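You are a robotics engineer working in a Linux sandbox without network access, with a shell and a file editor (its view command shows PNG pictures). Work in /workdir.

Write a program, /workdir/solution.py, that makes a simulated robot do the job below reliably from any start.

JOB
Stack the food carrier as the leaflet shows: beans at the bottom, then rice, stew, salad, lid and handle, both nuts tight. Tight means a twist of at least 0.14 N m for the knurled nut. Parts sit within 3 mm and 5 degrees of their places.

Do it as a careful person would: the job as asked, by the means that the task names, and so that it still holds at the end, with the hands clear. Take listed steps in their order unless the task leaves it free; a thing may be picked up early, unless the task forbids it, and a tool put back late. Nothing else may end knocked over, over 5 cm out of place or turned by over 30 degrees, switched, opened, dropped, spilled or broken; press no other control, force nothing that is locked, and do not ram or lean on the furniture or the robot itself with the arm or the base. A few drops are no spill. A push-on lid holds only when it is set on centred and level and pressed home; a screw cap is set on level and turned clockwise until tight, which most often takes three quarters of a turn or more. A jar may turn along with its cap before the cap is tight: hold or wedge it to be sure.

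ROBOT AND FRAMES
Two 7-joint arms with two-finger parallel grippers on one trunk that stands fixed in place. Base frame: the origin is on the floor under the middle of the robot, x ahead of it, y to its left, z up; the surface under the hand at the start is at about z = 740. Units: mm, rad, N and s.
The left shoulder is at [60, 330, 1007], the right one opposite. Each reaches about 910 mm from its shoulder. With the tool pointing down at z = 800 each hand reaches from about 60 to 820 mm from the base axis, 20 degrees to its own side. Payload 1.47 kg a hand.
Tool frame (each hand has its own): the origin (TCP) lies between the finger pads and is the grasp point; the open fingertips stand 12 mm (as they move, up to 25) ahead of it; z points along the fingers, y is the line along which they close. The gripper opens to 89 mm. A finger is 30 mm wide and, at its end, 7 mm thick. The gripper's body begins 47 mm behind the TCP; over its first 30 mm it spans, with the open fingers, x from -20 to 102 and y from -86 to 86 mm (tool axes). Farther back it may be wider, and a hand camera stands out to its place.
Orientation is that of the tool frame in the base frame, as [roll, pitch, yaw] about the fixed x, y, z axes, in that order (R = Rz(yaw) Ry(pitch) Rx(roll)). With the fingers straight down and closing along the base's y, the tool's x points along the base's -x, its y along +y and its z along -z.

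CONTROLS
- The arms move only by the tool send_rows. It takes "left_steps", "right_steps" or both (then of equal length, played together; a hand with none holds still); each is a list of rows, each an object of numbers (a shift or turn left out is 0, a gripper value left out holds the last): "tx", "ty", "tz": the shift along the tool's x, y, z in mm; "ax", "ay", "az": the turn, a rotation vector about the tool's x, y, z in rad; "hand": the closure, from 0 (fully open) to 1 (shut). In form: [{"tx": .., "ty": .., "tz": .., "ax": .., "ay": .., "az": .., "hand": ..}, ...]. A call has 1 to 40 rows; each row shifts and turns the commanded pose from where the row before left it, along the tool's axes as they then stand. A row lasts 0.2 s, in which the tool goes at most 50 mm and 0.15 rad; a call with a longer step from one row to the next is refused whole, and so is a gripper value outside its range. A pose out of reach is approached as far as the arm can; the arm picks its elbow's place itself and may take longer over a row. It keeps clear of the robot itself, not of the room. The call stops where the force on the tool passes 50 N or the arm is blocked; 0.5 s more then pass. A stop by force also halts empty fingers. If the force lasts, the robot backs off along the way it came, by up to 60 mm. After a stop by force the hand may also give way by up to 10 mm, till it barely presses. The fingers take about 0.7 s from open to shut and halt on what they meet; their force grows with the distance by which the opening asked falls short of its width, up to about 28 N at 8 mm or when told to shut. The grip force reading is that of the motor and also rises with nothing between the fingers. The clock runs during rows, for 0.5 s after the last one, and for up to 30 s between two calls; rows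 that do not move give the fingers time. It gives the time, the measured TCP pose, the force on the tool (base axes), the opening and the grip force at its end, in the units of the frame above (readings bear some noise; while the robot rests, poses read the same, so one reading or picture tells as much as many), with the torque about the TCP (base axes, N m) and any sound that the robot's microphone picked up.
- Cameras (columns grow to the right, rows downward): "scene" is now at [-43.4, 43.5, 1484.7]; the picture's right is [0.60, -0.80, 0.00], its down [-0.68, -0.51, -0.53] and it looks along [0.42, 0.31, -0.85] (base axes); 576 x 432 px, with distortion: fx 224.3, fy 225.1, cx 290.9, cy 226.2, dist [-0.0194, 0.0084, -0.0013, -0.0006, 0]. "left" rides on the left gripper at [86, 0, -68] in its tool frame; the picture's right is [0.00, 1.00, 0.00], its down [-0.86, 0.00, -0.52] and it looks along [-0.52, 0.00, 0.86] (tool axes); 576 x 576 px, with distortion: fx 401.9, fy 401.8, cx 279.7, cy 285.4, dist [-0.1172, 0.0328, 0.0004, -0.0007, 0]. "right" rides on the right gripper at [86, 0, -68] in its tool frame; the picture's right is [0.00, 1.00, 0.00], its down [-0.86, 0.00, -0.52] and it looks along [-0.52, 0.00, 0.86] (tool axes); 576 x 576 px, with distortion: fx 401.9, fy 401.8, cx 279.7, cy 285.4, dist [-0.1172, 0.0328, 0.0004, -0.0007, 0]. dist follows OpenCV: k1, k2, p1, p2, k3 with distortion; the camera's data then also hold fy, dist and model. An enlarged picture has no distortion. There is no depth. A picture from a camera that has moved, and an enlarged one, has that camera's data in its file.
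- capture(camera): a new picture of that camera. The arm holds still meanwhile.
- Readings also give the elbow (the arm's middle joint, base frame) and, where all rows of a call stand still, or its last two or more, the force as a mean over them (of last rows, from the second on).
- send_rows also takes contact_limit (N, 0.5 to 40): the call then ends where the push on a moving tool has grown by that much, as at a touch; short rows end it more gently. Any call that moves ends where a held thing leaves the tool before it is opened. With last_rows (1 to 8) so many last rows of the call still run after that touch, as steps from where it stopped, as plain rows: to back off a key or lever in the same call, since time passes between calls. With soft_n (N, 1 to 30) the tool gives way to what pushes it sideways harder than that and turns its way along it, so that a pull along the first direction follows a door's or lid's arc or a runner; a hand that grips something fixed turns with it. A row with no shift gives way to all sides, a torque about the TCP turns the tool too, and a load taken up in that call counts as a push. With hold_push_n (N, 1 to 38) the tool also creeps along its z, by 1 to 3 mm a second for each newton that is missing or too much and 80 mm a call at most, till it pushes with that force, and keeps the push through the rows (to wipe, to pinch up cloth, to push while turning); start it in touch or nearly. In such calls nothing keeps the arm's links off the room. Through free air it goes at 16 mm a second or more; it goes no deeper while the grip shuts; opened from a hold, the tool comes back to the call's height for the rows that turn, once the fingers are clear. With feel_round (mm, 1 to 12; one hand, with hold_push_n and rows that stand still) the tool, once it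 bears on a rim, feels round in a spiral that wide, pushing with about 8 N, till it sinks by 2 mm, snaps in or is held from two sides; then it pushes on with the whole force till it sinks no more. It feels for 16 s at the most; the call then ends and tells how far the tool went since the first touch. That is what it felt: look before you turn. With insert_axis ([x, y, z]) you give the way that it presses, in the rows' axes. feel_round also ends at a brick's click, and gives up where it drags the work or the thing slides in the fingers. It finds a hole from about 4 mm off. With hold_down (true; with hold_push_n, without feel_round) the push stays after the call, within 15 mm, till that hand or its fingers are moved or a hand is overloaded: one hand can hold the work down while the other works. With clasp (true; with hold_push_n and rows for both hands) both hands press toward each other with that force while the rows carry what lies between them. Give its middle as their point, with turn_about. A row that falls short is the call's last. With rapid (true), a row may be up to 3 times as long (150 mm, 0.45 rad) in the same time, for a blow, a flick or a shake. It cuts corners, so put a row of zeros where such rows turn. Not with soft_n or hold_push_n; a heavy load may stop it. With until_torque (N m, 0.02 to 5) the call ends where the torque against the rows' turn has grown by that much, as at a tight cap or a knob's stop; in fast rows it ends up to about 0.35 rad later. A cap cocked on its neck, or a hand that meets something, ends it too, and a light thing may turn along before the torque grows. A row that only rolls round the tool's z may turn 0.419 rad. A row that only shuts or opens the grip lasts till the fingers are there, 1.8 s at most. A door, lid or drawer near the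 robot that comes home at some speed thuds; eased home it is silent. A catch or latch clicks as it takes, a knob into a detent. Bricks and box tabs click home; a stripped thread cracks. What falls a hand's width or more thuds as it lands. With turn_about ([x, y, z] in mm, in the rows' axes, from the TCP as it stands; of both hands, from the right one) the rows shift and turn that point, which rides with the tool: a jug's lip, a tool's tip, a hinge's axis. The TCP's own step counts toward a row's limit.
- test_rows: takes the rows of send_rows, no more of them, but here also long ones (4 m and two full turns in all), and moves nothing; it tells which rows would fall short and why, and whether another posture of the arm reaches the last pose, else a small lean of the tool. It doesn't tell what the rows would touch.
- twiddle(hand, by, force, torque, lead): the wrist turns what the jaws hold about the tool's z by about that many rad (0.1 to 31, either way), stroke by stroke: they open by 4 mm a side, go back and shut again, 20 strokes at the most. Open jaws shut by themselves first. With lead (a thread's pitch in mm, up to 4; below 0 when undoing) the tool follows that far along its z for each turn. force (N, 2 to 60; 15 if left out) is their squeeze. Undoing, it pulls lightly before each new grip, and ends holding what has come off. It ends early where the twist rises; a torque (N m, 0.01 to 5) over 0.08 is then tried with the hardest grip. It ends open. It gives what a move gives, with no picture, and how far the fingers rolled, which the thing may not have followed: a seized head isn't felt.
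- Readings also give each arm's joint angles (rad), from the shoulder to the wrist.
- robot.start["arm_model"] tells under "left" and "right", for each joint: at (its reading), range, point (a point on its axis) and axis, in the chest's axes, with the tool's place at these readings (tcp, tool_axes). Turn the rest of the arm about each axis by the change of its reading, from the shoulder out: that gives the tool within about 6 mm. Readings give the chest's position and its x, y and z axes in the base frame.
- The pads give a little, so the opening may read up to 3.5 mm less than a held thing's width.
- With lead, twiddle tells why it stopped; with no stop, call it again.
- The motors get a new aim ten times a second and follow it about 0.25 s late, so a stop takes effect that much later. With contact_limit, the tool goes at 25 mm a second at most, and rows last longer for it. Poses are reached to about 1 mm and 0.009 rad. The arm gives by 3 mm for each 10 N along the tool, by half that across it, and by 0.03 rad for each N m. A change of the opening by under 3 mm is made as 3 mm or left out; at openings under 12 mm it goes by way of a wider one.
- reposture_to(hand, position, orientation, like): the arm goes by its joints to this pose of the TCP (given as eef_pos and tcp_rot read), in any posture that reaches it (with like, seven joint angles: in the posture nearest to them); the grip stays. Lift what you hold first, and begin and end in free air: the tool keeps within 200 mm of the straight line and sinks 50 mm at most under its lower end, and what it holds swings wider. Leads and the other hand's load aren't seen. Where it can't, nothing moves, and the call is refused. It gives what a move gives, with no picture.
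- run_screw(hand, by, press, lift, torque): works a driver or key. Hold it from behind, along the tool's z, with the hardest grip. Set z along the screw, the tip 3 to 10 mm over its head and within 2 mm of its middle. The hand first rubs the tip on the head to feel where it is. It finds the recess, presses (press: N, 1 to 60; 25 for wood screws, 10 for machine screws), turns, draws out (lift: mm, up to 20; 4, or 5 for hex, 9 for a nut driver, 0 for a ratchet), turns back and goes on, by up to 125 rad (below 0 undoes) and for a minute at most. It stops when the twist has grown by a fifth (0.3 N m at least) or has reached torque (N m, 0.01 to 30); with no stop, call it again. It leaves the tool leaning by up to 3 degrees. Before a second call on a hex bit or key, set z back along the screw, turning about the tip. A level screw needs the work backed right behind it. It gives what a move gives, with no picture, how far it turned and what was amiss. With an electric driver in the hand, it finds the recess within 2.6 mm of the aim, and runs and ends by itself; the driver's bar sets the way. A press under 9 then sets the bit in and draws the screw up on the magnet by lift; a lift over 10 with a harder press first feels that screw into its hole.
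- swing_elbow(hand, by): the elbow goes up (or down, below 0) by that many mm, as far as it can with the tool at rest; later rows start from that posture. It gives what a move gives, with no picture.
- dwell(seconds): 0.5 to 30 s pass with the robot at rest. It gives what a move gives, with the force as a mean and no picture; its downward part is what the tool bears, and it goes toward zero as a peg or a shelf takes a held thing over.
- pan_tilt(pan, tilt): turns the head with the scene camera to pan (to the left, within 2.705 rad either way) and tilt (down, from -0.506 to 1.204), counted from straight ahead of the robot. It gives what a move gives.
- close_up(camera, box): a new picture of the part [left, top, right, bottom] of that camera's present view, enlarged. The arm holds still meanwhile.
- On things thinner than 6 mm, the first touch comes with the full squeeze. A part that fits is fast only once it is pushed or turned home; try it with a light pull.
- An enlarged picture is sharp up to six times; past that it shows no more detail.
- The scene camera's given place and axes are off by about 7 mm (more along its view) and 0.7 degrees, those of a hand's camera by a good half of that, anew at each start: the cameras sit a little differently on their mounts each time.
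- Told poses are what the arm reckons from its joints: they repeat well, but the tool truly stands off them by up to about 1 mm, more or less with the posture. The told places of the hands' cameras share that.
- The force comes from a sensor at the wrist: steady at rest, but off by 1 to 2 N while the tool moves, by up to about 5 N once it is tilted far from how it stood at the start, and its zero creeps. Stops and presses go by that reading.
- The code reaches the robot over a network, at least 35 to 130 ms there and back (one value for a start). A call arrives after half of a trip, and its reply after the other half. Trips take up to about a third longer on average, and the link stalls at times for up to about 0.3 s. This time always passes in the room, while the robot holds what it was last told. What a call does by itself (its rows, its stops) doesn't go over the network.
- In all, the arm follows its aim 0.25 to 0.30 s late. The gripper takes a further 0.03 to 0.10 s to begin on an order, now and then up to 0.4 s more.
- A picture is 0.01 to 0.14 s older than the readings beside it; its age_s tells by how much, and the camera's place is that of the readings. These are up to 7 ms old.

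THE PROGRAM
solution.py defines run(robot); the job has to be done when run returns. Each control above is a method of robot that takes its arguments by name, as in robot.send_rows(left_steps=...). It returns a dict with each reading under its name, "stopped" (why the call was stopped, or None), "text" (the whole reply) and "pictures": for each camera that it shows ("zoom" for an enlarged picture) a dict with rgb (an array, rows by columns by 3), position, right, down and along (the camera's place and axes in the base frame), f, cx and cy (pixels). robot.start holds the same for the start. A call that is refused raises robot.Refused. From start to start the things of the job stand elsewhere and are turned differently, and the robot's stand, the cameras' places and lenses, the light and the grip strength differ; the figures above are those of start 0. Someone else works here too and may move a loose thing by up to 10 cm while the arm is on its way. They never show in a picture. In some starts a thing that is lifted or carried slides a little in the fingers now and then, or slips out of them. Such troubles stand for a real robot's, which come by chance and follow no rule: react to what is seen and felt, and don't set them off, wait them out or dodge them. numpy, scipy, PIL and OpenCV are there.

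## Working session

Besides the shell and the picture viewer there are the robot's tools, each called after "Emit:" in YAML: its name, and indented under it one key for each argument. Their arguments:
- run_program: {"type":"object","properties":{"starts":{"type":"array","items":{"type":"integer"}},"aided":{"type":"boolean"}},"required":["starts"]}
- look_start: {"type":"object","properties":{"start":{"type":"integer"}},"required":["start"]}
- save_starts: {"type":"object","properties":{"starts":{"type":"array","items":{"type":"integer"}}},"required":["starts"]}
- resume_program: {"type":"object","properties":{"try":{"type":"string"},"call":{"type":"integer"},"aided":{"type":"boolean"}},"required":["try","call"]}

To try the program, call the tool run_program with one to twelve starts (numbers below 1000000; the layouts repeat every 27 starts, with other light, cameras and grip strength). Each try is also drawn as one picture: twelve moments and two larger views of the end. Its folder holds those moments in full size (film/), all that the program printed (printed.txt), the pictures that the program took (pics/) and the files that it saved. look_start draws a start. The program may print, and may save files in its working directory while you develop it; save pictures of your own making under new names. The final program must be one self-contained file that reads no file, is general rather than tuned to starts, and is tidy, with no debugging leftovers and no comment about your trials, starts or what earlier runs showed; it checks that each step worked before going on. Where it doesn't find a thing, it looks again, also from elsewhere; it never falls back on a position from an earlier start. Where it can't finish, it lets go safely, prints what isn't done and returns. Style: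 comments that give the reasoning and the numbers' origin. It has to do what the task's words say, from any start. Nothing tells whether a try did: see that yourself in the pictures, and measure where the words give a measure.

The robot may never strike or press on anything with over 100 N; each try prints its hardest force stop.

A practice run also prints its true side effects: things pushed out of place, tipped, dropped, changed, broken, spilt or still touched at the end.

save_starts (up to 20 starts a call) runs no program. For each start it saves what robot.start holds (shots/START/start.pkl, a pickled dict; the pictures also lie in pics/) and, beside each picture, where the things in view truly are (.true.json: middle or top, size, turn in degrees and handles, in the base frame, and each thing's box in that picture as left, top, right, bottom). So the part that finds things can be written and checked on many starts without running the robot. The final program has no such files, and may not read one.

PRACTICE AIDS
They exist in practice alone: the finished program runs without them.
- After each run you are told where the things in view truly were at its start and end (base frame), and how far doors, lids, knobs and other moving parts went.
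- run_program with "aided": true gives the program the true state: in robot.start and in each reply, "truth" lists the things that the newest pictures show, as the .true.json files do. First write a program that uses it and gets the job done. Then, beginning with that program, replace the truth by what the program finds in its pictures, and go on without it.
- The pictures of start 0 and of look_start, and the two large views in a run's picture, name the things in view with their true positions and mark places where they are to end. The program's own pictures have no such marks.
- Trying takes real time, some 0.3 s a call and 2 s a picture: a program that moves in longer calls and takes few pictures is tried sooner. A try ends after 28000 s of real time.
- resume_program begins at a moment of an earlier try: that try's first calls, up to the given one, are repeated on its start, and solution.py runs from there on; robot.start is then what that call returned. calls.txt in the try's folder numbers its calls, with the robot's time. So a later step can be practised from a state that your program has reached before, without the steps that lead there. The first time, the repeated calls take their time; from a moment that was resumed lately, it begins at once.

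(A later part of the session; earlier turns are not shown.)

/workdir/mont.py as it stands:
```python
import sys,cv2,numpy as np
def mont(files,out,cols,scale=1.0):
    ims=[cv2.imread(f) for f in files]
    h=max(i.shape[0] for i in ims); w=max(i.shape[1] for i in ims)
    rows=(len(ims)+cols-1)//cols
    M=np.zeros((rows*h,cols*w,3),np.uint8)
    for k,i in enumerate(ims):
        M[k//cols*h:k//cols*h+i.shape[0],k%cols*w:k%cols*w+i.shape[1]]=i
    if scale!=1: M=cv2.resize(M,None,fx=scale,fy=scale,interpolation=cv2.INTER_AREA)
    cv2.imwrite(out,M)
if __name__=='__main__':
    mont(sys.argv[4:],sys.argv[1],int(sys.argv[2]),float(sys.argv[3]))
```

View /workdir/pics/m.png

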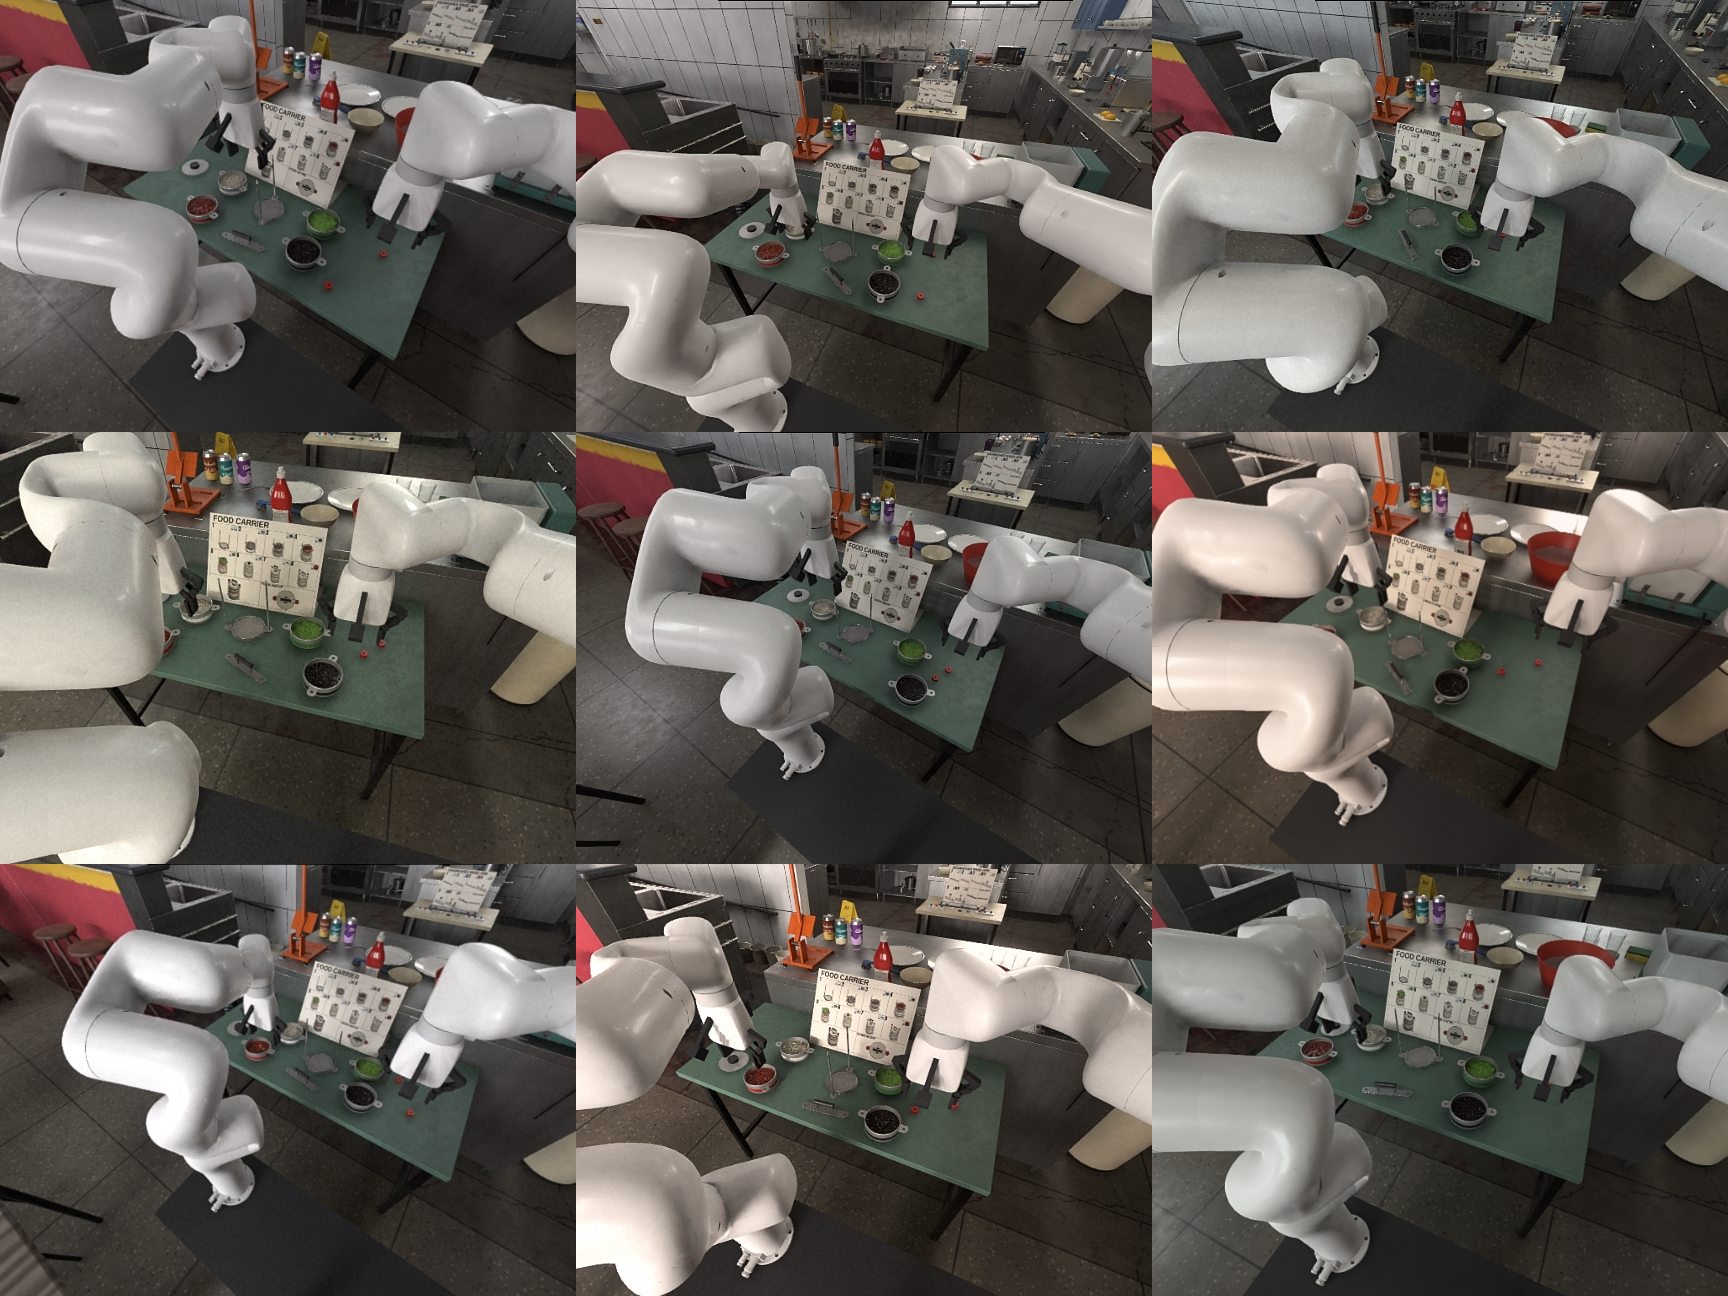

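```bash
cd /workdir; cat > tab2.py <<'E'
import json,glob,pickle,numpy as np
def truth(s):
    th={}
    for c in ('scene','left','right'):
        d=json.load(open(f'shots/{s}/pics/000_{c}.true.json'))
        for t in d['things']: th[(t['name'],tuple(t['centre']))]=t
    return [th[k] for k in sorted(th)]
if __name__=='__main__':
  for s in range(27):
    o=[]
    for t in truth(s):
        n=t['name'].split(); n={'black':'B','green':'G','red':'R','white':'W','knurled':'n','food':'LF','carrying':'H'}.get(n[0],n[-1][0].upper())
        c=t['centre']; d=np.hypot(c[0]-60,c[1]-330)
        if s>=17 or n in('LF',): o.append(f"{n}({c[0]:.0f},{c[1]:.0f},{t['yaw']:.0f})")
    print(s,' '.join(o))
  import collections
  D=collections.defaultdict(list)
  for s in range(27):
    for t in truth(s): D[t['name']].append((np.hypot(t['centre'][0]-60,t['centre'][1]-330),*t['centre'][:2],t['foot_top_z'][0]))
  for k,v in D.items(): print(k,len(v),np.min(v,0).round(),np.max(v,0).round())
E
python3 tab2.py; python3 mont.py pics/m.png 3 1 $(for s in 2 3 9 13 5 8; do echo shots/$s/pics/000_left.png; done)
```

```text
0 LF(858,430,-90)
1 
2 
3 
4 
5 
6 
7 
8 
9 
10 
11 
12 
13 
14 
15 
16 
17 B(443,274,-87) F(522,489,92) L(657,925,-168) H(398,516,-96) G(587,249,96) n(418,122,80) n(606,56,112) R(457,749,-78) W(610,695,-90)
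18 B(530,131,-111) F(711,398,-90) L(659,827,-142) H(571,376,-120) G(697,136,-86) n(511,-68,-53) n(752,-15,-97) R(538,578,-82) W(707,602,-88)
19 B(573,65,-89) F(695,331,-57) L(800,759,35) H(540,396,-103) G(714,107,-84) n(659,-66,153) n(814,-58,133) R(535,665,46) W(724,539,-89)
20 B(484,190,2) F(648,413,108) L(700,823,-23) H(453,481,-94) G(648,189,-90) n(643,66,169) n(677,-15,-19) R(496,694,-91) W(659,624,-76)
21 B(377,306,1) F(534,539,23) L(506,991,63) H(365,524,-98) G(549,263,-95) n(406,216,95) n(654,92,16) R(366,797,-138) W(565,778,-83)
22 B(526,148,-67) F(698,370,-83) L(613,811,-155) H(544,387,120) G(706,168,-95) n(550,-14,105) n(641,-70,96) R(506,607,-93) W(701,596,-107)
23 B(548,114,104) F(703,391,92) L(746,847,-27) H(539,375,-85) G(720,201,-90) n(659,-72,-57) n(681,30,-84) R(510,583,131) W(716,614,-82)
24 B(540,26,-115) F(701,392,-81) L(766,840,110) H(557,367,-122) G(728,157,-95) n(696,-68,-131) n(737,37,-95) R(538,635,-122) W(720,624,-90)
25 B(541,35,-84) F(669,315,-8) L(751,796,23) H(496,303,-91) G(702,129,91) n(650,-35,-127) n(764,-21,143) R(588,574,87) W(729,544,-89)
26 B(421,323,-13) F(486,554,-95) L(441,996,133) H(354,502,-103) G(662,238,76) n(458,203,56) n(593,88,-105) R(371,765,-89) W(528,748,-92)
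black bean pan 27 [318. 377.  10. 740.] [577. 573. 323. 740.]
carrier frame 27 [481. 486. 313. 740.] [655. 711. 554. 740.]
carrying handle 27 [341. 354. 303. 740.] [513. 571. 524. 740.]
food carrier leaflet 1 [804. 858. 430. 740.] [804. 858. 430. 740.]
green salad pan 27 [494. 549.  28. 740.] [709. 728. 314. 740.]
knurled nut 54 [ 350.  375. -165.  740.] [851. 860. 344. 740.]
red stew pan 27 [514. 366. 564. 740.] [683. 588. 805. 740.]
white rice pan 27 [627. 528. 525. 740.] [724. 735. 778. 740.]
carrier lid 26 [703. 441. 743. 740.] [871. 800. 996. 740.]
```

View /workdir/pics/m.png

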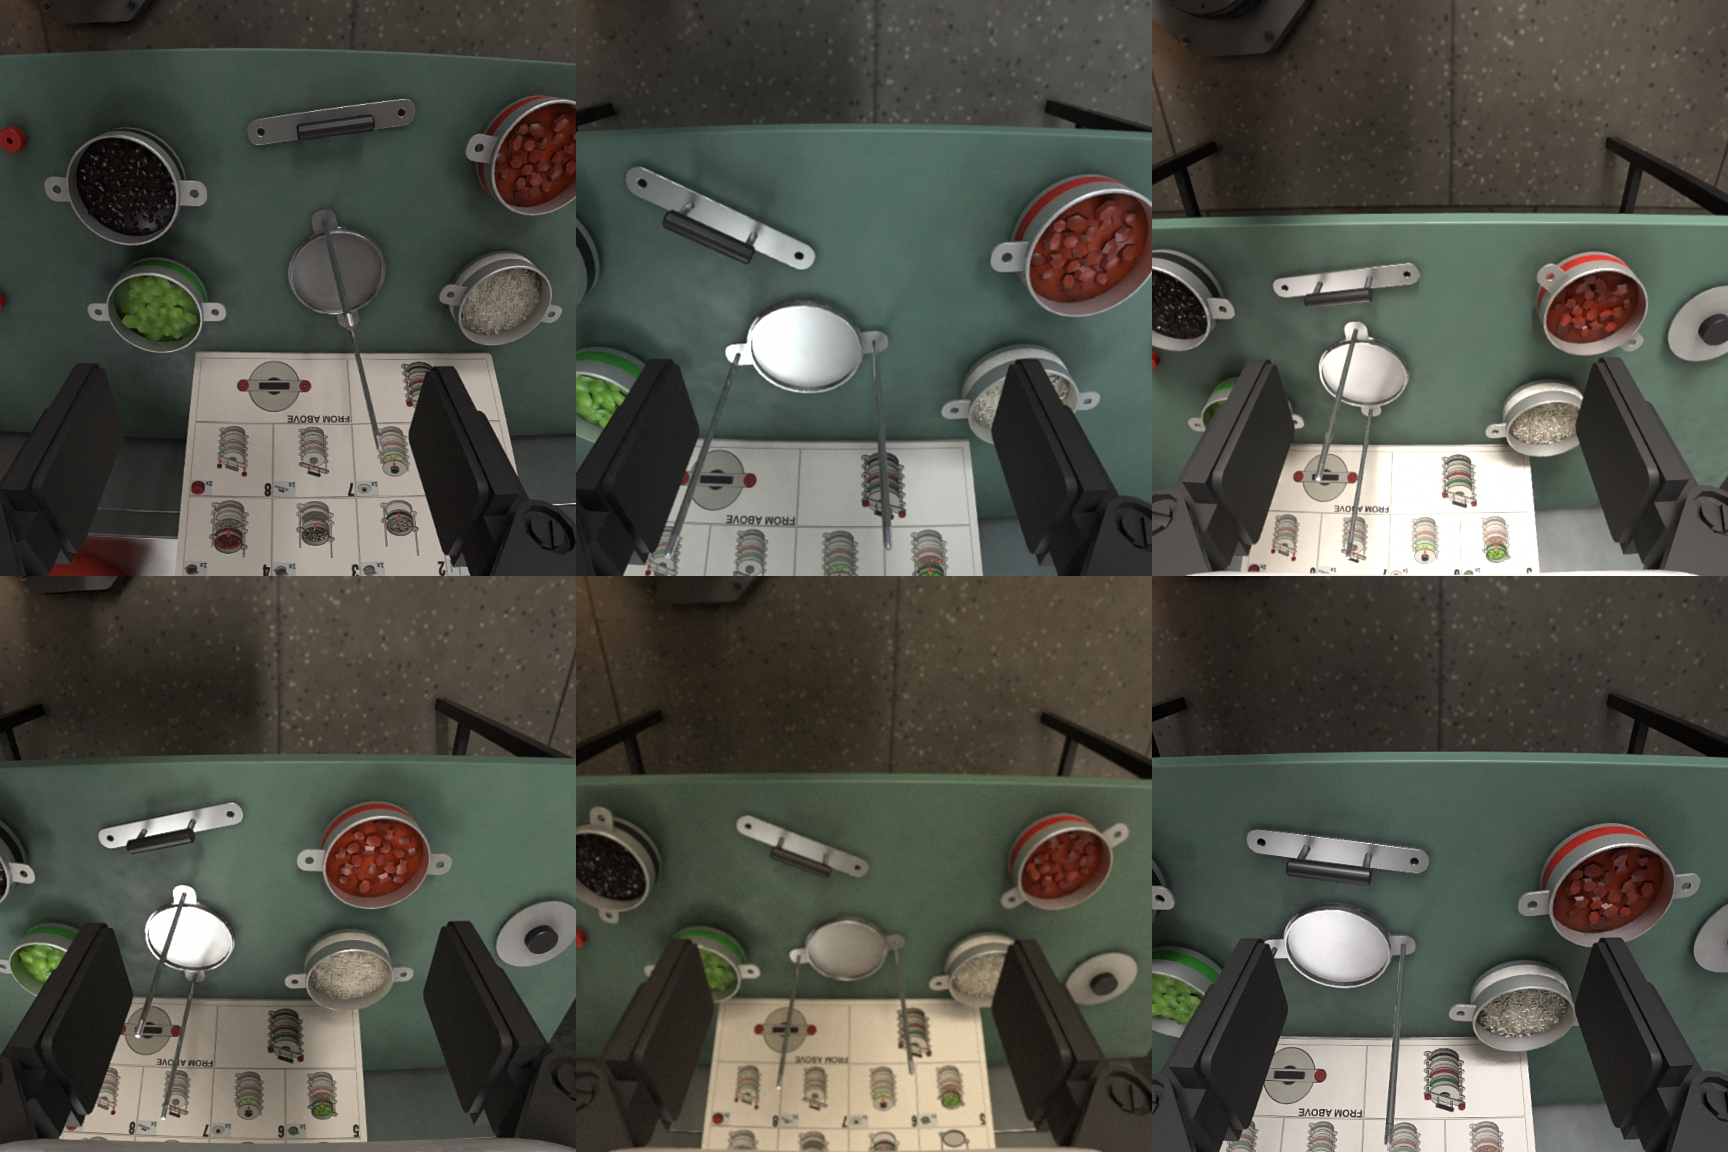

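```bash
mkdir -p /workdir/dev; cd /workdir; cat > dev/base.py <<'E'
import numpy as np, cv2, pickle, time
from scipy.spatial.transform import Rotation as Rot
def rv(v): return Rot.from_rotvec(v).as_matrix()
def lg(R): return Rot.from_matrix(R).as_rotvec()
def Rz(a): return rv([0,0,a])
DOWN=np.diag([-1.,1,-1])
CAM=np.array([86.,0,-68])
class Bot:
    def __init__(s,robot):
        s.r=robot; s.last=robot.start; s.n=0
    def call(s,name,**k):
        o=getattr(s.r,name)(**k)
        if 'left_eef_pos' in o: s.last=o
        return o
    def pose(s,h):
        return np.array(s.last[h+'_eef_pos']), Rot.from_euler('xyz',s.last[h+'_tcp_rot']).as_matrix()
    def rows(s,h,p1,R1,step=40,turn=.14,hand=None):
        p0,R0=s.pose(h); w=lg(R0.T@R1)
        n=max(1,int(np.ceil(max(np.linalg.norm(p1-p0)/step,np.linalg.norm(w)/turn))))
        out=[]
        for i in range(n):
            t=(R0@rv(w*i/n)).T@(p1-p0)/n
            r=dict(zip(('tx','ty','tz','ax','ay','az'),map(float,[*t,*(w/n)])))
            if hand is not None: r['hand']=hand
            out.append(r)
        return out
    def go(s,h,p,R=None,step=40,hand=None,**k):
        if R is None: R=s.pose(h)[1]
        p=np.array(p,float)
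        o=s.call('send_rows',**{h+'_steps':s.rows(h,p,R,step,hand=hand)},**k)
        q,Q=s.pose(h)
        print('go',h,p.round(1),'err',(q-p).round(1),np.degrees(lg(Q@R.T)).round(2),'F',o[h+'_force'],o[h+'_moment'],o['stopped'],'t',o['clock'],list(o.get('pictures',{})))
        return o
    def save(s,name,o):
        pickle.dump(o,open(name+'.pkl','wb'))
        for c,p in o['pictures'].items(): cv2.imwrite(f'{name}_{c}.png',p['rgb'][...,::-1])
def proj(pic,P):
    d=np.array(P,float)-pic['position']; z=d@pic['along']; x=d@pic['right']/z; y=d@pic['down']/z
    k=pic.get('dist',[0]*5); r2=x*x+y*y; g=1+k[0]*r2+k[1]*r2*r2
    return np.stack([pic['f']*(x*g+2*k[2]*x*y+k[3]*(r2+2*x*x))+pic['cx'],pic.get('fy',pic['f'])*(y*g+k[2]*(r2+2*y*y)+2*k[3]*x*y)+pic['cy']],-1)
E
cat > dev/e1.py <<'E'
def run(robot):
    b=Bot(robot)
    T={t['name']:t for t in (robot.start['truth'] if isinstance(robot.start['truth'],list) else robot.start['truth']['things'])}
    print(robot.start['truth'])
    o=b.call('close_up',camera='scene',box=[220,90,350,220]); b.save('leaf',o); print(o['text']); print({k:v for k,v in o['pictures']['zoom'].items() if k!='rgb'},o['pictures']['zoom']['rgb'].shape)
    b.save('rgrip',b.call('close_up',camera='scene',box=[350,130,460,240]))
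    # pan from above
    C=rv([0,-np.radians(31.2),0])
    o=b.go('left',[430+86,711,900],DOWN); print(o['text'])
    b.save('stew',b.call('capture',camera='left'))
    o=b.go('left',[360,711,830],DOWN)
    b.save('stew2',b.call('capture',camera='left'))
    b.go('left',[360,711,1000],DOWN)
    b.go('left',[400,483,1000],DOWN)
    b.go('left',[440,483,900],DOWN@rv([0,-.6,0]))
    b.save('frame',b.call('capture',camera='left'))
    b.go('left',[440,483,930],DOWN@rv([0,-1.0,0]))
    b.save('frame2',b.call('capture',camera='left'))
    b.go('left',[400,483,1000],DOWN)
    b.go('left',[440,466,850],DOWN)
    b.save('handle',b.call('capture',camera='left'))
    b.go('left',[440,466,1000],DOWN)
    b.go('right',[450,-200,1050],DOWN)
    b.go('left',[540,344,1000],DOWN)
    b.go('left',[540,344,820],DOWN)
    b.save('nut',b.call('capture',camera='left'))
    b.save('scene',b.call('capture',camera='scene'))
    b.go('left',[540,344,1000],DOWN)
E
cat dev/base.py dev/e1.py > solution.py
```

```text
(no output)
```

Emit:
run_program:
  starts: [1]
  aided: true

```text
start 1: the program ran to its end; ended at 25 s after 22 calls; force stops 0; side effects: none; picture: runs/004_start1/film.png
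truly, at the start (base frame, mm): carrier frame middle [589.0, 483.0, 843.0], turned -84.0 degrees; black bean pan middle [451.0, 183.0, 763.0], turned -79.0 degrees; white rice pan middle [614.0, 708.0, 763.0], turned -92.0 degrees; red stew pan middle [430.0, 711.0, 763.0], turned 123.0 degrees; green salad pan middle [634.0, 28.0, 763.0], turned 85.0 degrees; carrier lid middle [618.0, 933.0, 751.0], turned 154.0 degrees; carrying handle middle [459.0, 466.0, 764.0], turned -108.0 degrees; knurled nut middle [562.0, 344.0, 748.0], turned 22.0 degrees; knurled nut middle [630.0, 208.0, 748.0], turned 104.0 degrees
truly, at the end (base frame, mm): carrier frame middle [589.0, 483.0, 843.0], turned -84.0 degrees; black bean pan middle [451.0, 183.0, 763.0], turned -79.0 degrees; white rice pan middle [614.0, 708.0, 763.0], turned -92.0 degrees; red stew pan middle [430.0, 711.0, 763.0], turned 123.0 degrees; green salad pan middle [634.0, 28.0, 763.0], turned 85.0 degrees; carrier lid middle [618.0, 933.0, 751.0], turned 154.0 degrees; carrying handle middle [459.0, 466.0, 764.0], turned -108.0 degrees; knurled nut middle [562.0, 344.0, 748.0], turned 22.0 degrees; knurled nut middle [630.0, 208.0, 748.0], turned 104.0 degrees; food carrier leaflet middle [807.0, 488.0, 873.0], turned -88.0 degrees
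wn': array([-0.6812, -0.3317, -0.6526]), 'along': array([ 0.5867,  0.2857, -0.7577]), 'f': 971.5, 'cx': 307.5, 'cy': 455.7, 'age_s': 0.05} (435, 576, 3)
go left [516. 711. 900.] err [0.7 0.7 0.3] [-0.02  0.11 -0.02] F [-0.1, 0.2, 0.4] [-0.03, -0.02, 0.0] None t 2.7 []
clock: 2.7
left_eef_pos: [516.7, 711.7, 900.3]
left_tcp_rot: [3.142, -0.002, -3.142]
left_force: [-0.1, 0.2, 0.4]
left_moment: [-0.03, -0.02, 0.0]
left_grip_width: 88.8
left_finger_force: 0.1
left_joint angles: [-0.902, 0.492, 0.257, 1.587, -0.138, 1.082, 2.532]
left_elbow: [183.9, 466.0, 1241.0]
right_eef_pos: [390.3, 28.4, 1094.4]
right_tcp_rot: [-3.141, 0.0, 3.141]
right_force: [0.3, 0.2, -0.4]
right_moment: [-0.03, 0.04, 0.0]
right_grip_width: 88.8
right_finger_force: 0.0
right_joint angles: [0.745, 0.037, 0.084, 1.634, -0.003, 1.471, -2.313]
right_elbow: [102.9, -283.9, 1297.9]
left joints allow a turn about the tool's z of: [6.109, -0.524]
chest position: [0.0, 0.1, 1007.1]
chest axes: [[1.0, -0.0001, 0.0], [0.0001, 1.0, 0.0], [0.0, 0.0, 1.0]]
head pan, tilt: [0.454, 0.86]
go left [360. 711. 830.] err [ 0.  -0.4  0. ] [-0.02 -0.06 -0.02] F [0.1, -0.2, 0.1] [0.02, 0.02, 0.0] None t 4.4 []
go left [ 360.  711. 1000.] err [-1.  -0.1 -1.3] [-0.02 -0.    0.09] F [0.2, 0.2, -0.5] [-0.03, 0.03, 0.0] None t 6.2 []
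go left [ 400.  483. 1000.] err [ 0.2 -0.4  0.5] [ 0.09 -0.   -0.02] F [0.2, 0.0, -0.1] [-0.01, 0.02, 0.0] None t 8.2 []
go left [440. 483. 900.] err [0.  0.6 1.1] [-0.17  0.06 -0.02] F [0.3, -0.6, 0.1] [0.07, 0.03, 0.04] None t 9.9 []
go left [440. 483. 930.] err [ 0.1  0.1 -0.1] [ 0.05 -0.4  -0.01] F [-0.1, 0.0, 0.2] [0.0, 0.02, 0.0] None t 11.2 []
go left [ 400.  483. 1000.] err [ 0.4  0.  -0.8] [0.09 0.23 0.21] F [0.1, -0.2, 0.0] [0.03, 0.02, 0.0] None t 13.8 []
go left [440. 466. 850.] err [ 0.  -0.5  0.2] [-0.03  0.23 -0.32] F [-0.3, -0.1, -0.1] [0.0, -0.04, 0.0] None t 15.3 []
go left [ 440.  466. 1000.] err [-0.9 -0.1 -0.6] [ 0.32 -0.4   0.21] F [-0.3, 0.1, 0.4] [-0.02, -0.02, -0.01] None t 16.8 []
go right [ 450. -200. 1050.] err [-0.2 -0.3  0.1] [ 0.09  0.11 -0.03] F [-0.2, 0.3, -0.3] [-0.05, -0.02, 0.0] None t 18.9 []
go left [ 540.  344. 1000.] err [-0.2  0.   0. ] [-0.21  0.17 -0.21] F [-0.5, -0.1, 0.1] [0.01, -0.07, 0.0] None t 21.3 []
go left [540. 344. 820.] err [ 0.3  0.3 -0.1] [-0.21 -0.06  0.21] F [0.2, 0.1, 0.3] [-0.03, 0.03, 0.0] None t 23.1 []
go left [ 540.  344. 1000.] err [-0.1 -0.6  1.1] [ 0.09 -0.11 -0.21] F [0.2, 0.0, -0.2] [0.01, 0.03, 0.0] None t 25.2 []
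```

```bash
cd /workdir/runs/004_start1; ls . pics; head -c 3500 printed.txt | tail -c 1800; cat calls.txt | head -8; python3 ../../mont.py ../../pics/m.png 2 1 leaf_zoom.png rgrip_zoom.png scene_scene.png
```

```text
.:
calls.txt
film
film.png
frame.pkl
frame2.pkl
frame2_left.png
frame_left.png
handle.pkl
handle_left.png
leaf.pkl
leaf_zoom.png
nut.pkl
nut_left.png
pics
printed.txt
rgrip.pkl
rgrip_zoom.png
scene.pkl
scene_scene.png
solution.py
stew.pkl
stew2.pkl
stew2_left.png
stew_left.png

pics:
000_left.json
000_left.png
000_right.json
000_right.png
000_scene.json
000_scene.png
001_zoom.json
001_zoom.png
002_zoom.json
002_zoom.png
004_left.json
004_left.png
006_left.json
006_left.png
011_left.json
011_left.png
014_left.json
014_left.png
017_left.json
017_left.png
024_left.json
024_left.png
025_scene.json
025_scene.png
 2.7 []
clock: 2.7
left_eef_pos: [516.7, 711.7, 900.3]
left_tcp_rot: [3.142, -0.002, -3.142]
left_force: [-0.1, 0.2, 0.4]
left_moment: [-0.03, -0.02, 0.0]
left_grip_width: 88.8
left_finger_force: 0.1
left_joint angles: [-0.902, 0.492, 0.257, 1.587, -0.138, 1.082, 2.532]
left_elbow: [183.9, 466.0, 1241.0]
right_eef_pos: [390.3, 28.4, 1094.4]
right_tcp_rot: [-3.141, 0.0, 3.141]
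right_force: [0.3, 0.2, -0.4]
right_moment: [-0.03, 0.04, 0.0]
right_grip_width: 88.8
right_finger_force: 0.0
right_joint angles: [0.745, 0.037, 0.084, 1.634, -0.003, 1.471, -2.313]
right_elbow: [102.9, -283.9, 1297.9]
left joints allow a turn about the tool's z of: [6.109, -0.524]
chest position: [0.0, 0.1, 1007.1]
chest axes: [[1.0, -0.0001, 0.0], [0.0001, 1.0, 0.0], [0.0, 0.0, 1.0]]
head pan, tilt: [0.454, 0.86]
go left [360. 711. 830.] err [ 0.  -0.4  0. ] [-0.02 -0.06 -0.02] F [0.1, -0.2, 0.1] [0.02, 0.02, 0.0] None t 4.4 []
go left [ 360.  711. 1000.] err [-1.  -0.1 -1.3] [-0.02 -0.    0.09] F [0.2, 0.2, -0.5] [-0.03, 0.03, 0.0] None t 6.2 []
go left [ 400.  483. 1000.] err [ 0.2 -0.4  0.5] [ 0.09 -0.   -0.02] F [0.2, 0.0, -0.1] [-0.01, 0.02, 0.0] None t 8.2 []
go left [440. 483. 900.] err [0.  0.6 1.1] [-0.17  0.06 -0.02] F [0.3, -0.6, 0.1] [0.07, 0.03, 0.04] None t 9.9 []
go left [440. 483. 930.] err [ 0.1  0.1 -0.1] [ 0.05 -0.4  -0.01] F [-0.1, 0.0, 0.2] [0.0, 0.02, 0.0] None t 11.2 []
go left [ 400.  483. 1000.] err [ 0.4  0.  -0.8] [0.09 0.23 0.21] F [0.1, -0.2, 0.0] [0.03, 0.02, 0.0] None t 13.8 []
go left [440. 466. 850.] err [ 0.  -0.5  0.2] [-0.03  0.23 -0.32] F [-0.3, -0.1, -0.1] [0.0, -0.04, 0.0] None t 15.3 []
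go left [ 440.  466. 1000.] err [-0.9 -0.1 -0.6] [ 0.32 -0.4   0.21] F [-0.3, 0.1, 0.4] [-0.02, -0.02, -0.01] None t 16.8 []
go right [ 450. -200. 1050.] err [-0.2 -0.3  0.11 0.1 s close_up
2 0.2 s close_up
3 2.7 s send_rows
4 2.8 s capture
5 4.4 s send_rows
6 4.6 s capture
7 6.2 s send_rows
8 8.2 s send_rows
```

View /workdir/pics/m.png

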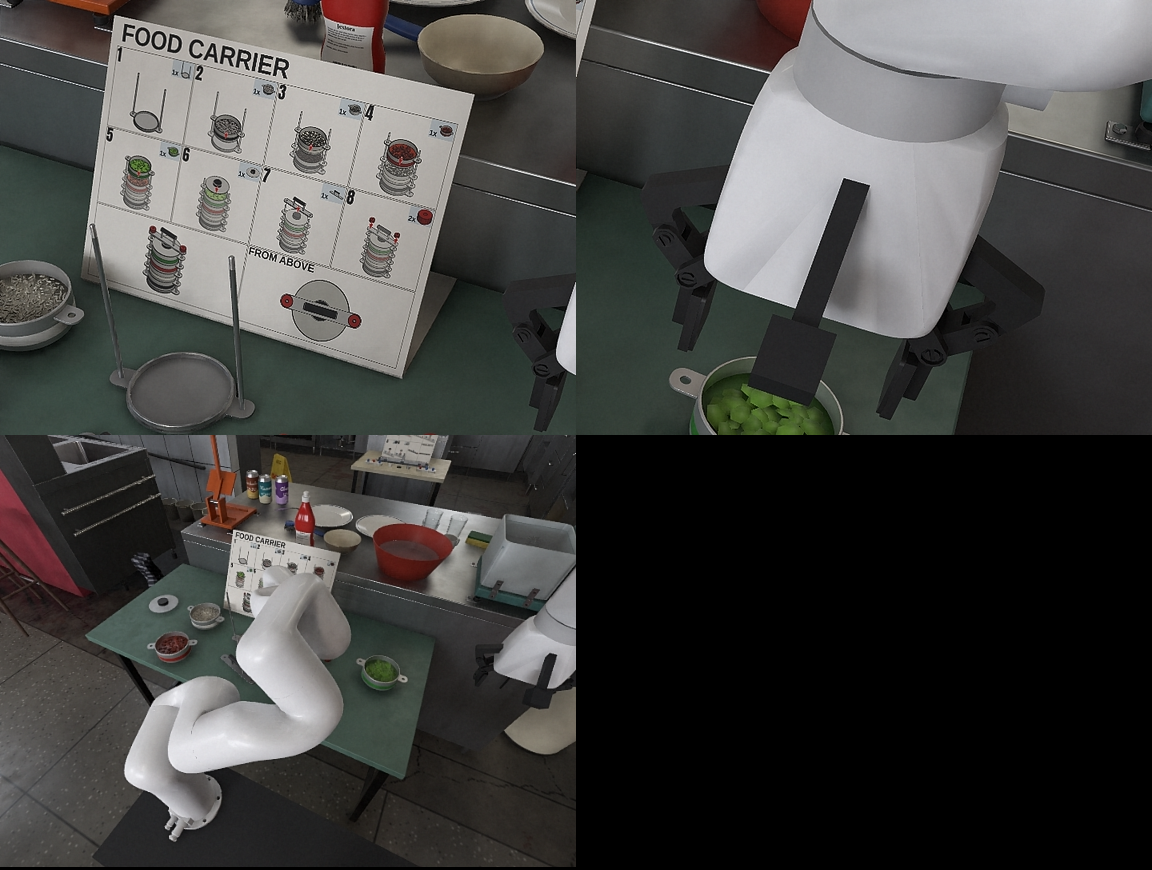

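```bash
cd /workdir/runs/004_start1; python3 ../../mont.py ../../pics/m.png 3 1 stew_left.png stew2_left.png frame_left.png frame2_left.png handle_left.png nut_left.png; head -c 1500 printed.txt | tail -c 600
```

```text
centre': [459.0, 466.0, 764.0], 'size': [172.0, 26.0, 48.0], 'yaw': -108.0, 'tilt': 0, 'foot_top_z': [740.0, 788.0]}, {'name': 'knurled nut', 'centre': [562.0, 344.0, 748.0], 'size': [25.0, 25.0, 16.0], 'yaw': 22.0, 'tilt': 0, 'foot_top_z': [740.0, 756.0]}, {'name': 'knurled nut', 'centre': [630.0, 208.0, 748.0], 'size': [25.0, 25.0, 16.0], 'yaw': 104.0, 'tilt': 0, 'foot_top_z': [740.0, 756.0]}]
3.35 times; it has an f, cx and cy of its own
{'position': array([ -27.3,   36.3, 1496.9]), 'right': array([ 0.4378, -0.8991,  0.    ]), 'down': array([-0.6812, -0.3317, -0.6526]), 'along': array([ 0.5
```

View /workdir/pics/m.png

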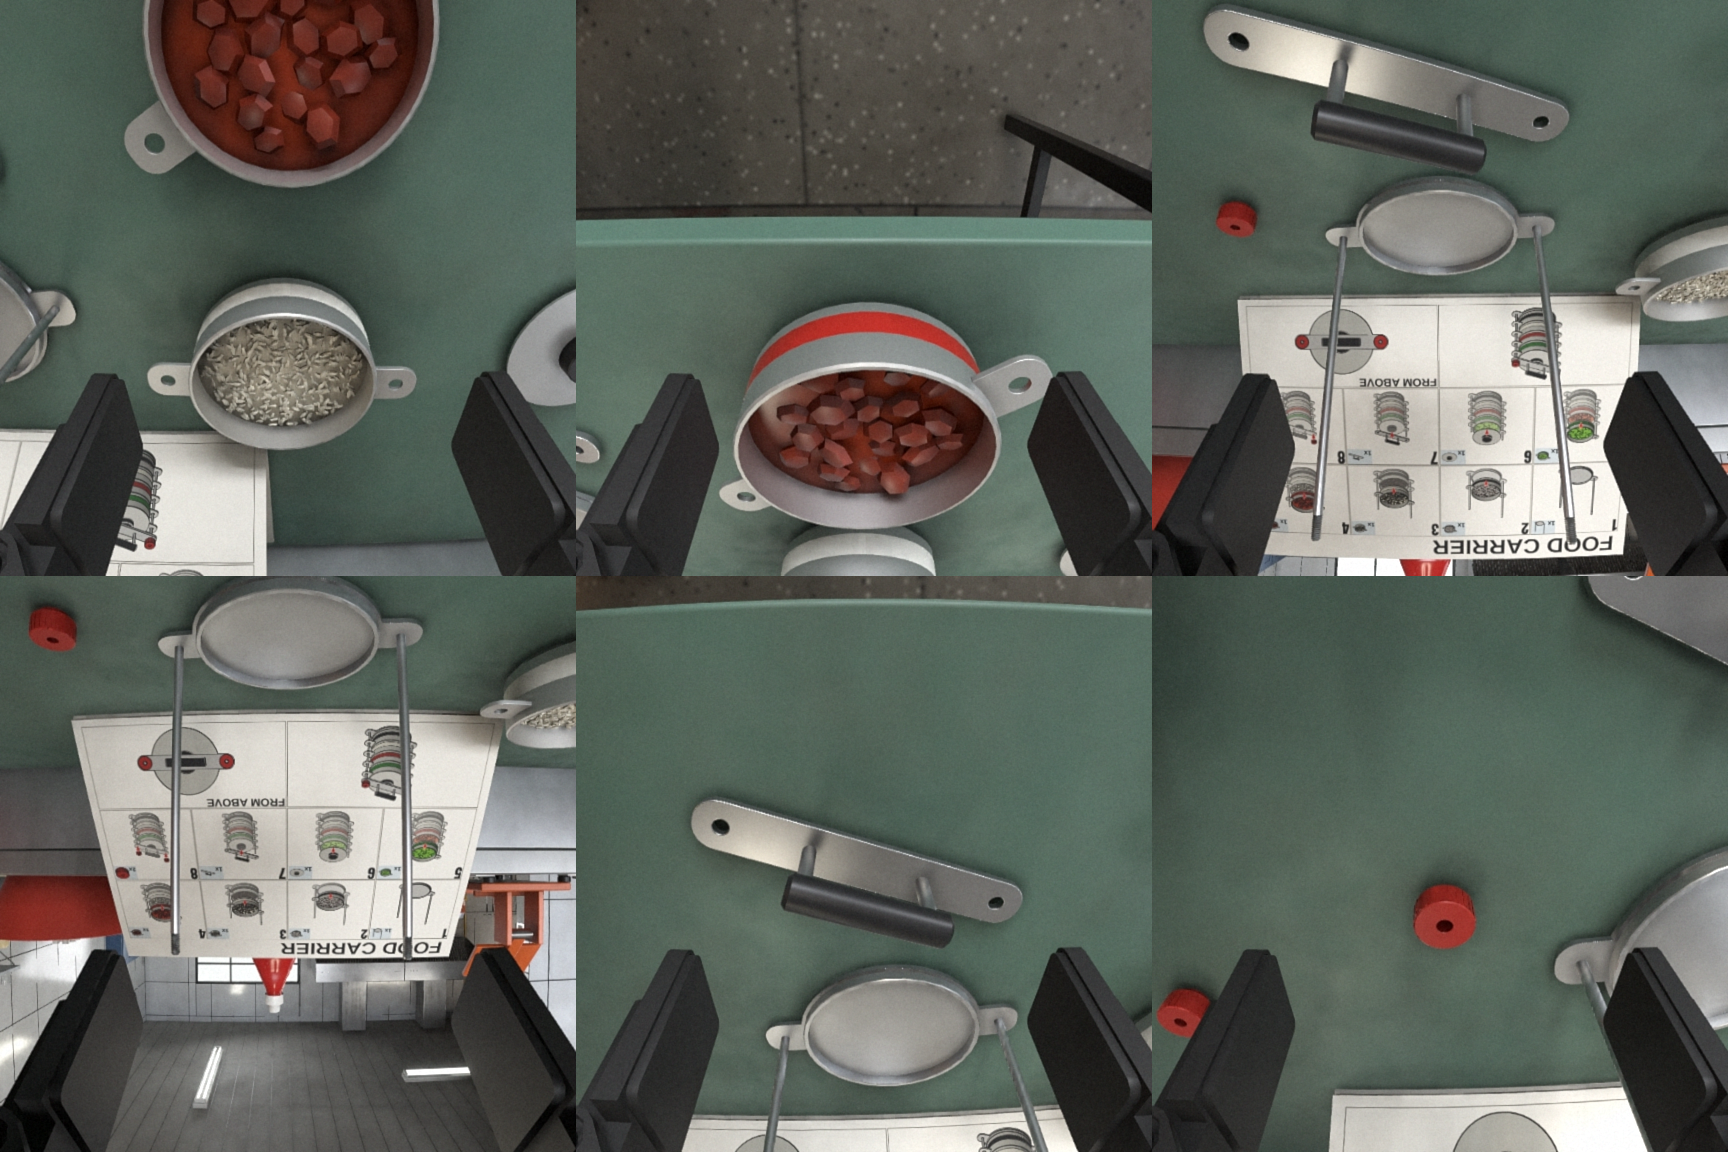

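```bash
cd /workdir; cat > dev/kin0.py <<'E'
import sys; sys.path.insert(0,'/workdir'); sys.path.insert(0,'/workdir/dev')
from base import *
from tab2 import truth
np.set_printoptions(suppress=True,precision=2,linewidth=160)
def fk(m,q):
    R=np.eye(3); t=np.zeros(3); P=[];A=[]
    for i in range(7):
        a=np.array(m['axis'][i]); a/=np.linalg.norm(a); p=np.array(m['point'][i])
        P.append(R@p+t); A.append(R@a)
        Ri=rv(a*(q[i]-m['at'][i])); t=R@(p-Ri@p)+t; R=R@Ri
    return R@np.array(m['tcp'])+t, R@np.array(m['tool_axes']).T, np.array(P),np.array(A)
s=pickle.load(open('shots/1/start.pkl','rb'))
for h in('left','right'):
    m=s['arm_model'][h]
    print(h); [print(x) for x in fk(m,np.zeros(7))]
m=s['arm_model']['left']
for n in ('stew','frame','frame2','nut'):
    o=pickle.load(open(f'runs/004_start1/{n}.pkl','rb'))
    print(list(o)) if n=='stew' else 0
    p,R,P,A=fk(m,o['left_joint angles']); print(p+s['chest position']-o['left_eef_pos'],o['left_joint angles'])
    pic=o['pictures']['left']; Rt=Rot.from_euler('xyz',o['left_tcp_rot']).as_matrix()
    print(Rt.T@(pic['position']-o['left_eef_pos']), (Rt.T@np.array([pic['right'],pic['down'],pic['along']]).T).round(4).ravel().tolist())
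for k in range(27):
    T=truth(k); d=lambda t:np.hypot(t['centre'][0]-60,t['centre'][1]-330)
    f=[t for t in T if 'frame' in t['name']][0]; a=np.radians(f['yaw'])
    rods=[np.hypot(f['centre'][0]+sg*73*np.cos(a)-60,f['centre'][1]+sg*73*np.sin(a)-330) for sg in(1,-1)]
    print(k,'lid',[round(d(t)) for t in T if 'lid' in t['name']],'nuts',[round(d(t)) for t in T if 'nut' in t['name']],'rod',round(max(rods)),end=' | ' if k%3<2 else '\n')
E
python3 dev/kin0.py
```

```text
left
[-40.72 329.99 882.24]
[[-1. -0.  0.]
 [ 0. -1.  0.]
 [ 0.  0.  1.]]
[[ 60.   330.     0.  ]
 [ 60.   330.     0.  ]
 [ 60.07 329.98 292.94]
 [112.55 330.   293.01]
 [ 35.17 329.99 635.49]
 [ 35.17 329.99 635.49]
 [-40.81 330.02 732.44]]
[[ 0.  0. -1.]
 [ 0.  1.  0.]
 [-0.  0. -1.]
 [ 0.  1.  0.]
 [-0.  0. -1.]
 [ 0.  1.  0.]
 [-0. -0. -1.]]
right
[ -41.08 -330.    882.21]
[[-1.  0. -0.]
 [-0. -1. -0.]
 [-0. -0.  1.]]
[[  60.   -330.      0.  ]
 [  60.   -330.      0.  ]
 [  60.02 -329.99  293.  ]
 [ 112.5  -330.05  293.01]
 [  35.01 -329.99  635.45]
 [  35.01 -329.99  635.45]
 [ -41.06 -330.01  732.41]]
[[ 0.  0.  1.]
 [-0.  1.  0.]
 [-0.  0.  1.]
 [-0.  1.  0.]
 [-0. -0.  1.]
 [-0.  1.  0.]
 [-0. -0.  1.]]
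['stopped', 'text', 'taken', 'truth', 'pictures']Traceback (most recent call last):
  File "/workdir/dev/kin0.py", line 20, in <module>
    p,R,P,A=fk(m,o['left_joint angles']); print(p+s['chest position']-o['left_eef_pos'],o['left_joint angles'])
                 ~^^^^^^^^^^^^^^^^^^^^^
KeyError: 'left_joint angles'
```

```bash
cd /workdir; python3 - <<'E'
import pickle
o=pickle.load(open('runs/004_start1/stew.pkl','rb'))
print(o['text'],o['taken'],{k:v for k,v in o['pictures']['left'].items() if k!='rgb'})
o=pickle.load(open('runs/004_start1/leaf.pkl','rb'))
print(o['text'],o['taken'],{k:v for k,v in o['pictures']['zoom'].items() if k!='rgb'})
E
python3 - <<'E'
s=open('/workdir/dev/kin0.py').read()
a=s.index("m=s['arm_model']['left']"); b=s.index('for k in range(27)')
s=s[:s.index("s=pickle.load")]+s[b:]
s+='''
for k in range(6):
    o=pickle.load(open(f'shots/{k}/start.pkl','rb'))
    for h in ('left','right'):
        pic=o['pictures'][h]; Rt=Rot.from_euler('xyz',o[h+'_tcp_rot']).as_matrix()
        print(Rt.T@(pic['position']-o[h+'_eef_pos']), (Rt.T@np.array([pic['right'],pic['down'],pic['along']]).T).round(4).ravel().tolist(),pic['f'],pic['cx'],pic['cy'],pic['dist'])
'''
open('/workdir/dev/kin0.py','w').write(s)
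E
python3 dev/kin0.py
```

```text
taken  {'position': array([430. , 711.2, 967.5]), 'right': array([ 9.e-04,  1.e+00, -3.e-04]), 'down': array([ 8.572e-01, -6.000e-04,  5.150e-01]), 'along': array([ 5.150e-01, -7.000e-04, -8.572e-01]), 'f': 401.9, 'cx': 279.7, 'cy': 285.4, 'fy': 401.8, 'dist': array([-0.1172,  0.0328,  0.0004, -0.0007,  0.    ]), 'model': 'radial', 'age_s': 0.051}
0 lid [] nuts [572, 654] rod 626 | 1 lid [822] nuts [502, 583] rod 568 | 2 lid [815] nuts [350, 578] rod 593
3 lid [776] nuts [583, 787] rod 609 | 4 lid [802] nuts [671, 819] rod 608 | 5 lid [846] nuts [716, 795] rod 654
6 lid [823] nuts [536, 607] rod 583 | 7 lid [824] nuts [570, 702] rod 539 | 8 lid [765] nuts [660, 737] rod 599
9 lid [703] nuts [567, 693] rod 624 | 10 lid [843] nuts [705, 771] rod 664 | 11 lid [868] nuts [590, 731] rod 643
12 lid [787] nuts [711, 800] rod 680 | 13 lid [815] nuts [651, 722] rod 697 | 14 lid [726] nuts [824, 851] rod 628
15 lid [716] nuts [573, 665] rod 657 | 16 lid [861] nuts [527, 811] rod 645 | 17 lid [843] nuts [414, 611] rod 515
18 lid [778] nuts [602, 773] rod 666 | 19 lid [855] nuts [718, 848] rod 677 | 20 lid [808] nuts [640, 707] rod 611
21 lid [797] nuts [364, 640] rod 591 | 22 lid [733] nuts [599, 705] rod 648 | 23 lid [859] nuts [721, 690] rod 654
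24 lid [871] nuts [750, 738] rod 652 | 25 lid [833] nuts [694, 787] rod 682 | 26 lid [767] nuts [418, 585] rod 524
[ 86.5   -0.08 -68.  ] [0.0021, -0.8558, -0.5173, 1.0, 0.001, 0.0022, -0.0013, -0.5173, 0.8558] 401.9 279.7 285.4 [-0.12  0.03  0.   -0.    0.  ]
[ 86.2  -1.3 -67.3] [0.0005, -0.8558, -0.5173, 1.0, 0.0001, 0.0007, -0.0006, -0.5173, 0.8558] 401.9 279.7 285.4 [-0.12  0.03  0.   -0.    0.  ]
[ 86.7   -0.16 -67.8 ] [0.0001, -0.8558, -0.5173, 1.0, -0.0003, 0.0008, -0.0008, -0.5173, 0.8558] 401.9 279.7 285.4 [-0.12  0.03  0.   -0.    0.  ]
[ 86.8    1.81 -66.8 ] [-0.0003, -0.856, -0.517, 1.0, -0.0002, -0.0004, 0.0002, -0.517, 0.856] 401.9 279.7 285.4 [-0.12  0.03  0.   -0.    0.  ]
[ 86.27   0.12 -67.57] [0.0001, -0.856, -0.517, 1.0, 0.0003, -0.0003, 0.0005, -0.517, 0.856] 401.9 279.7 285.4 [-0.12  0.03  0.   -0.    0.  ]
[ 87.1   -1.44 -66.6 ] [0.0, -0.8552, -0.5183, 1.0, 0.0004, -0.0005, 0.0006, -0.5183, 0.8552] 401.9 279.7 285.4 [-0.12  0.03  0.   -0.    0.  ]
[ 87.04   0.44 -67.53] [-0.0005, -0.8554, -0.518, 1.0, -0.0001, -0.0009, 0.0007, -0.518, 0.8554] 401.9 279.7 285.4 [-0.12  0.03  0.   -0.    0.  ]
[ 85.4    0.58 -66.9 ] [0.001, -0.8554, -0.518, 1.0, 0.0007, 0.0009, -0.0004, -0.518, 0.8554] 401.9 279.7 285.4 [-0.12  0.03  0.   -0.    0.  ]
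[ 86.16   0.04 -67.97] [0.0011, -0.8574, -0.5146, 1.0, 0.0025, -0.0021, 0.0031, -0.5146, 0.8574] 401.9 279.7 285.4 [-0.12  0.03  0.   -0.    0.  ]
[ 86.33  -1.38 -66.93] [0.0009, -0.8565, -0.5162, 1.0, 0.0017, -0.0012, 0.0018, -0.5162, 0.8565] 401.9 279.7 285.4 [-0.12  0.03  0.   -0.    0.  ]
[ 86.6    0.47 -67.7 ] [-0.0005, -0.8556, -0.5176, 1.0, 0.0013, -0.0029, 0.0031, -0.5176, 0.8556] 401.9 279.7 285.4 [-0.12  0.03  0.   -0.    0.  ]
[ 85.27   0.04 -67.27] [0.0003, -0.8559, -0.5171, 1.0, 0.0021, -0.0028, 0.0035, -0.5171, 0.8559] 401.9 279.7 285.4 [-0.12  0.03  0.   -0.    0.  ]Traceback (most recent call last):
  File "<stdin>", line 5, in <module>
KeyError: 'taken'
```

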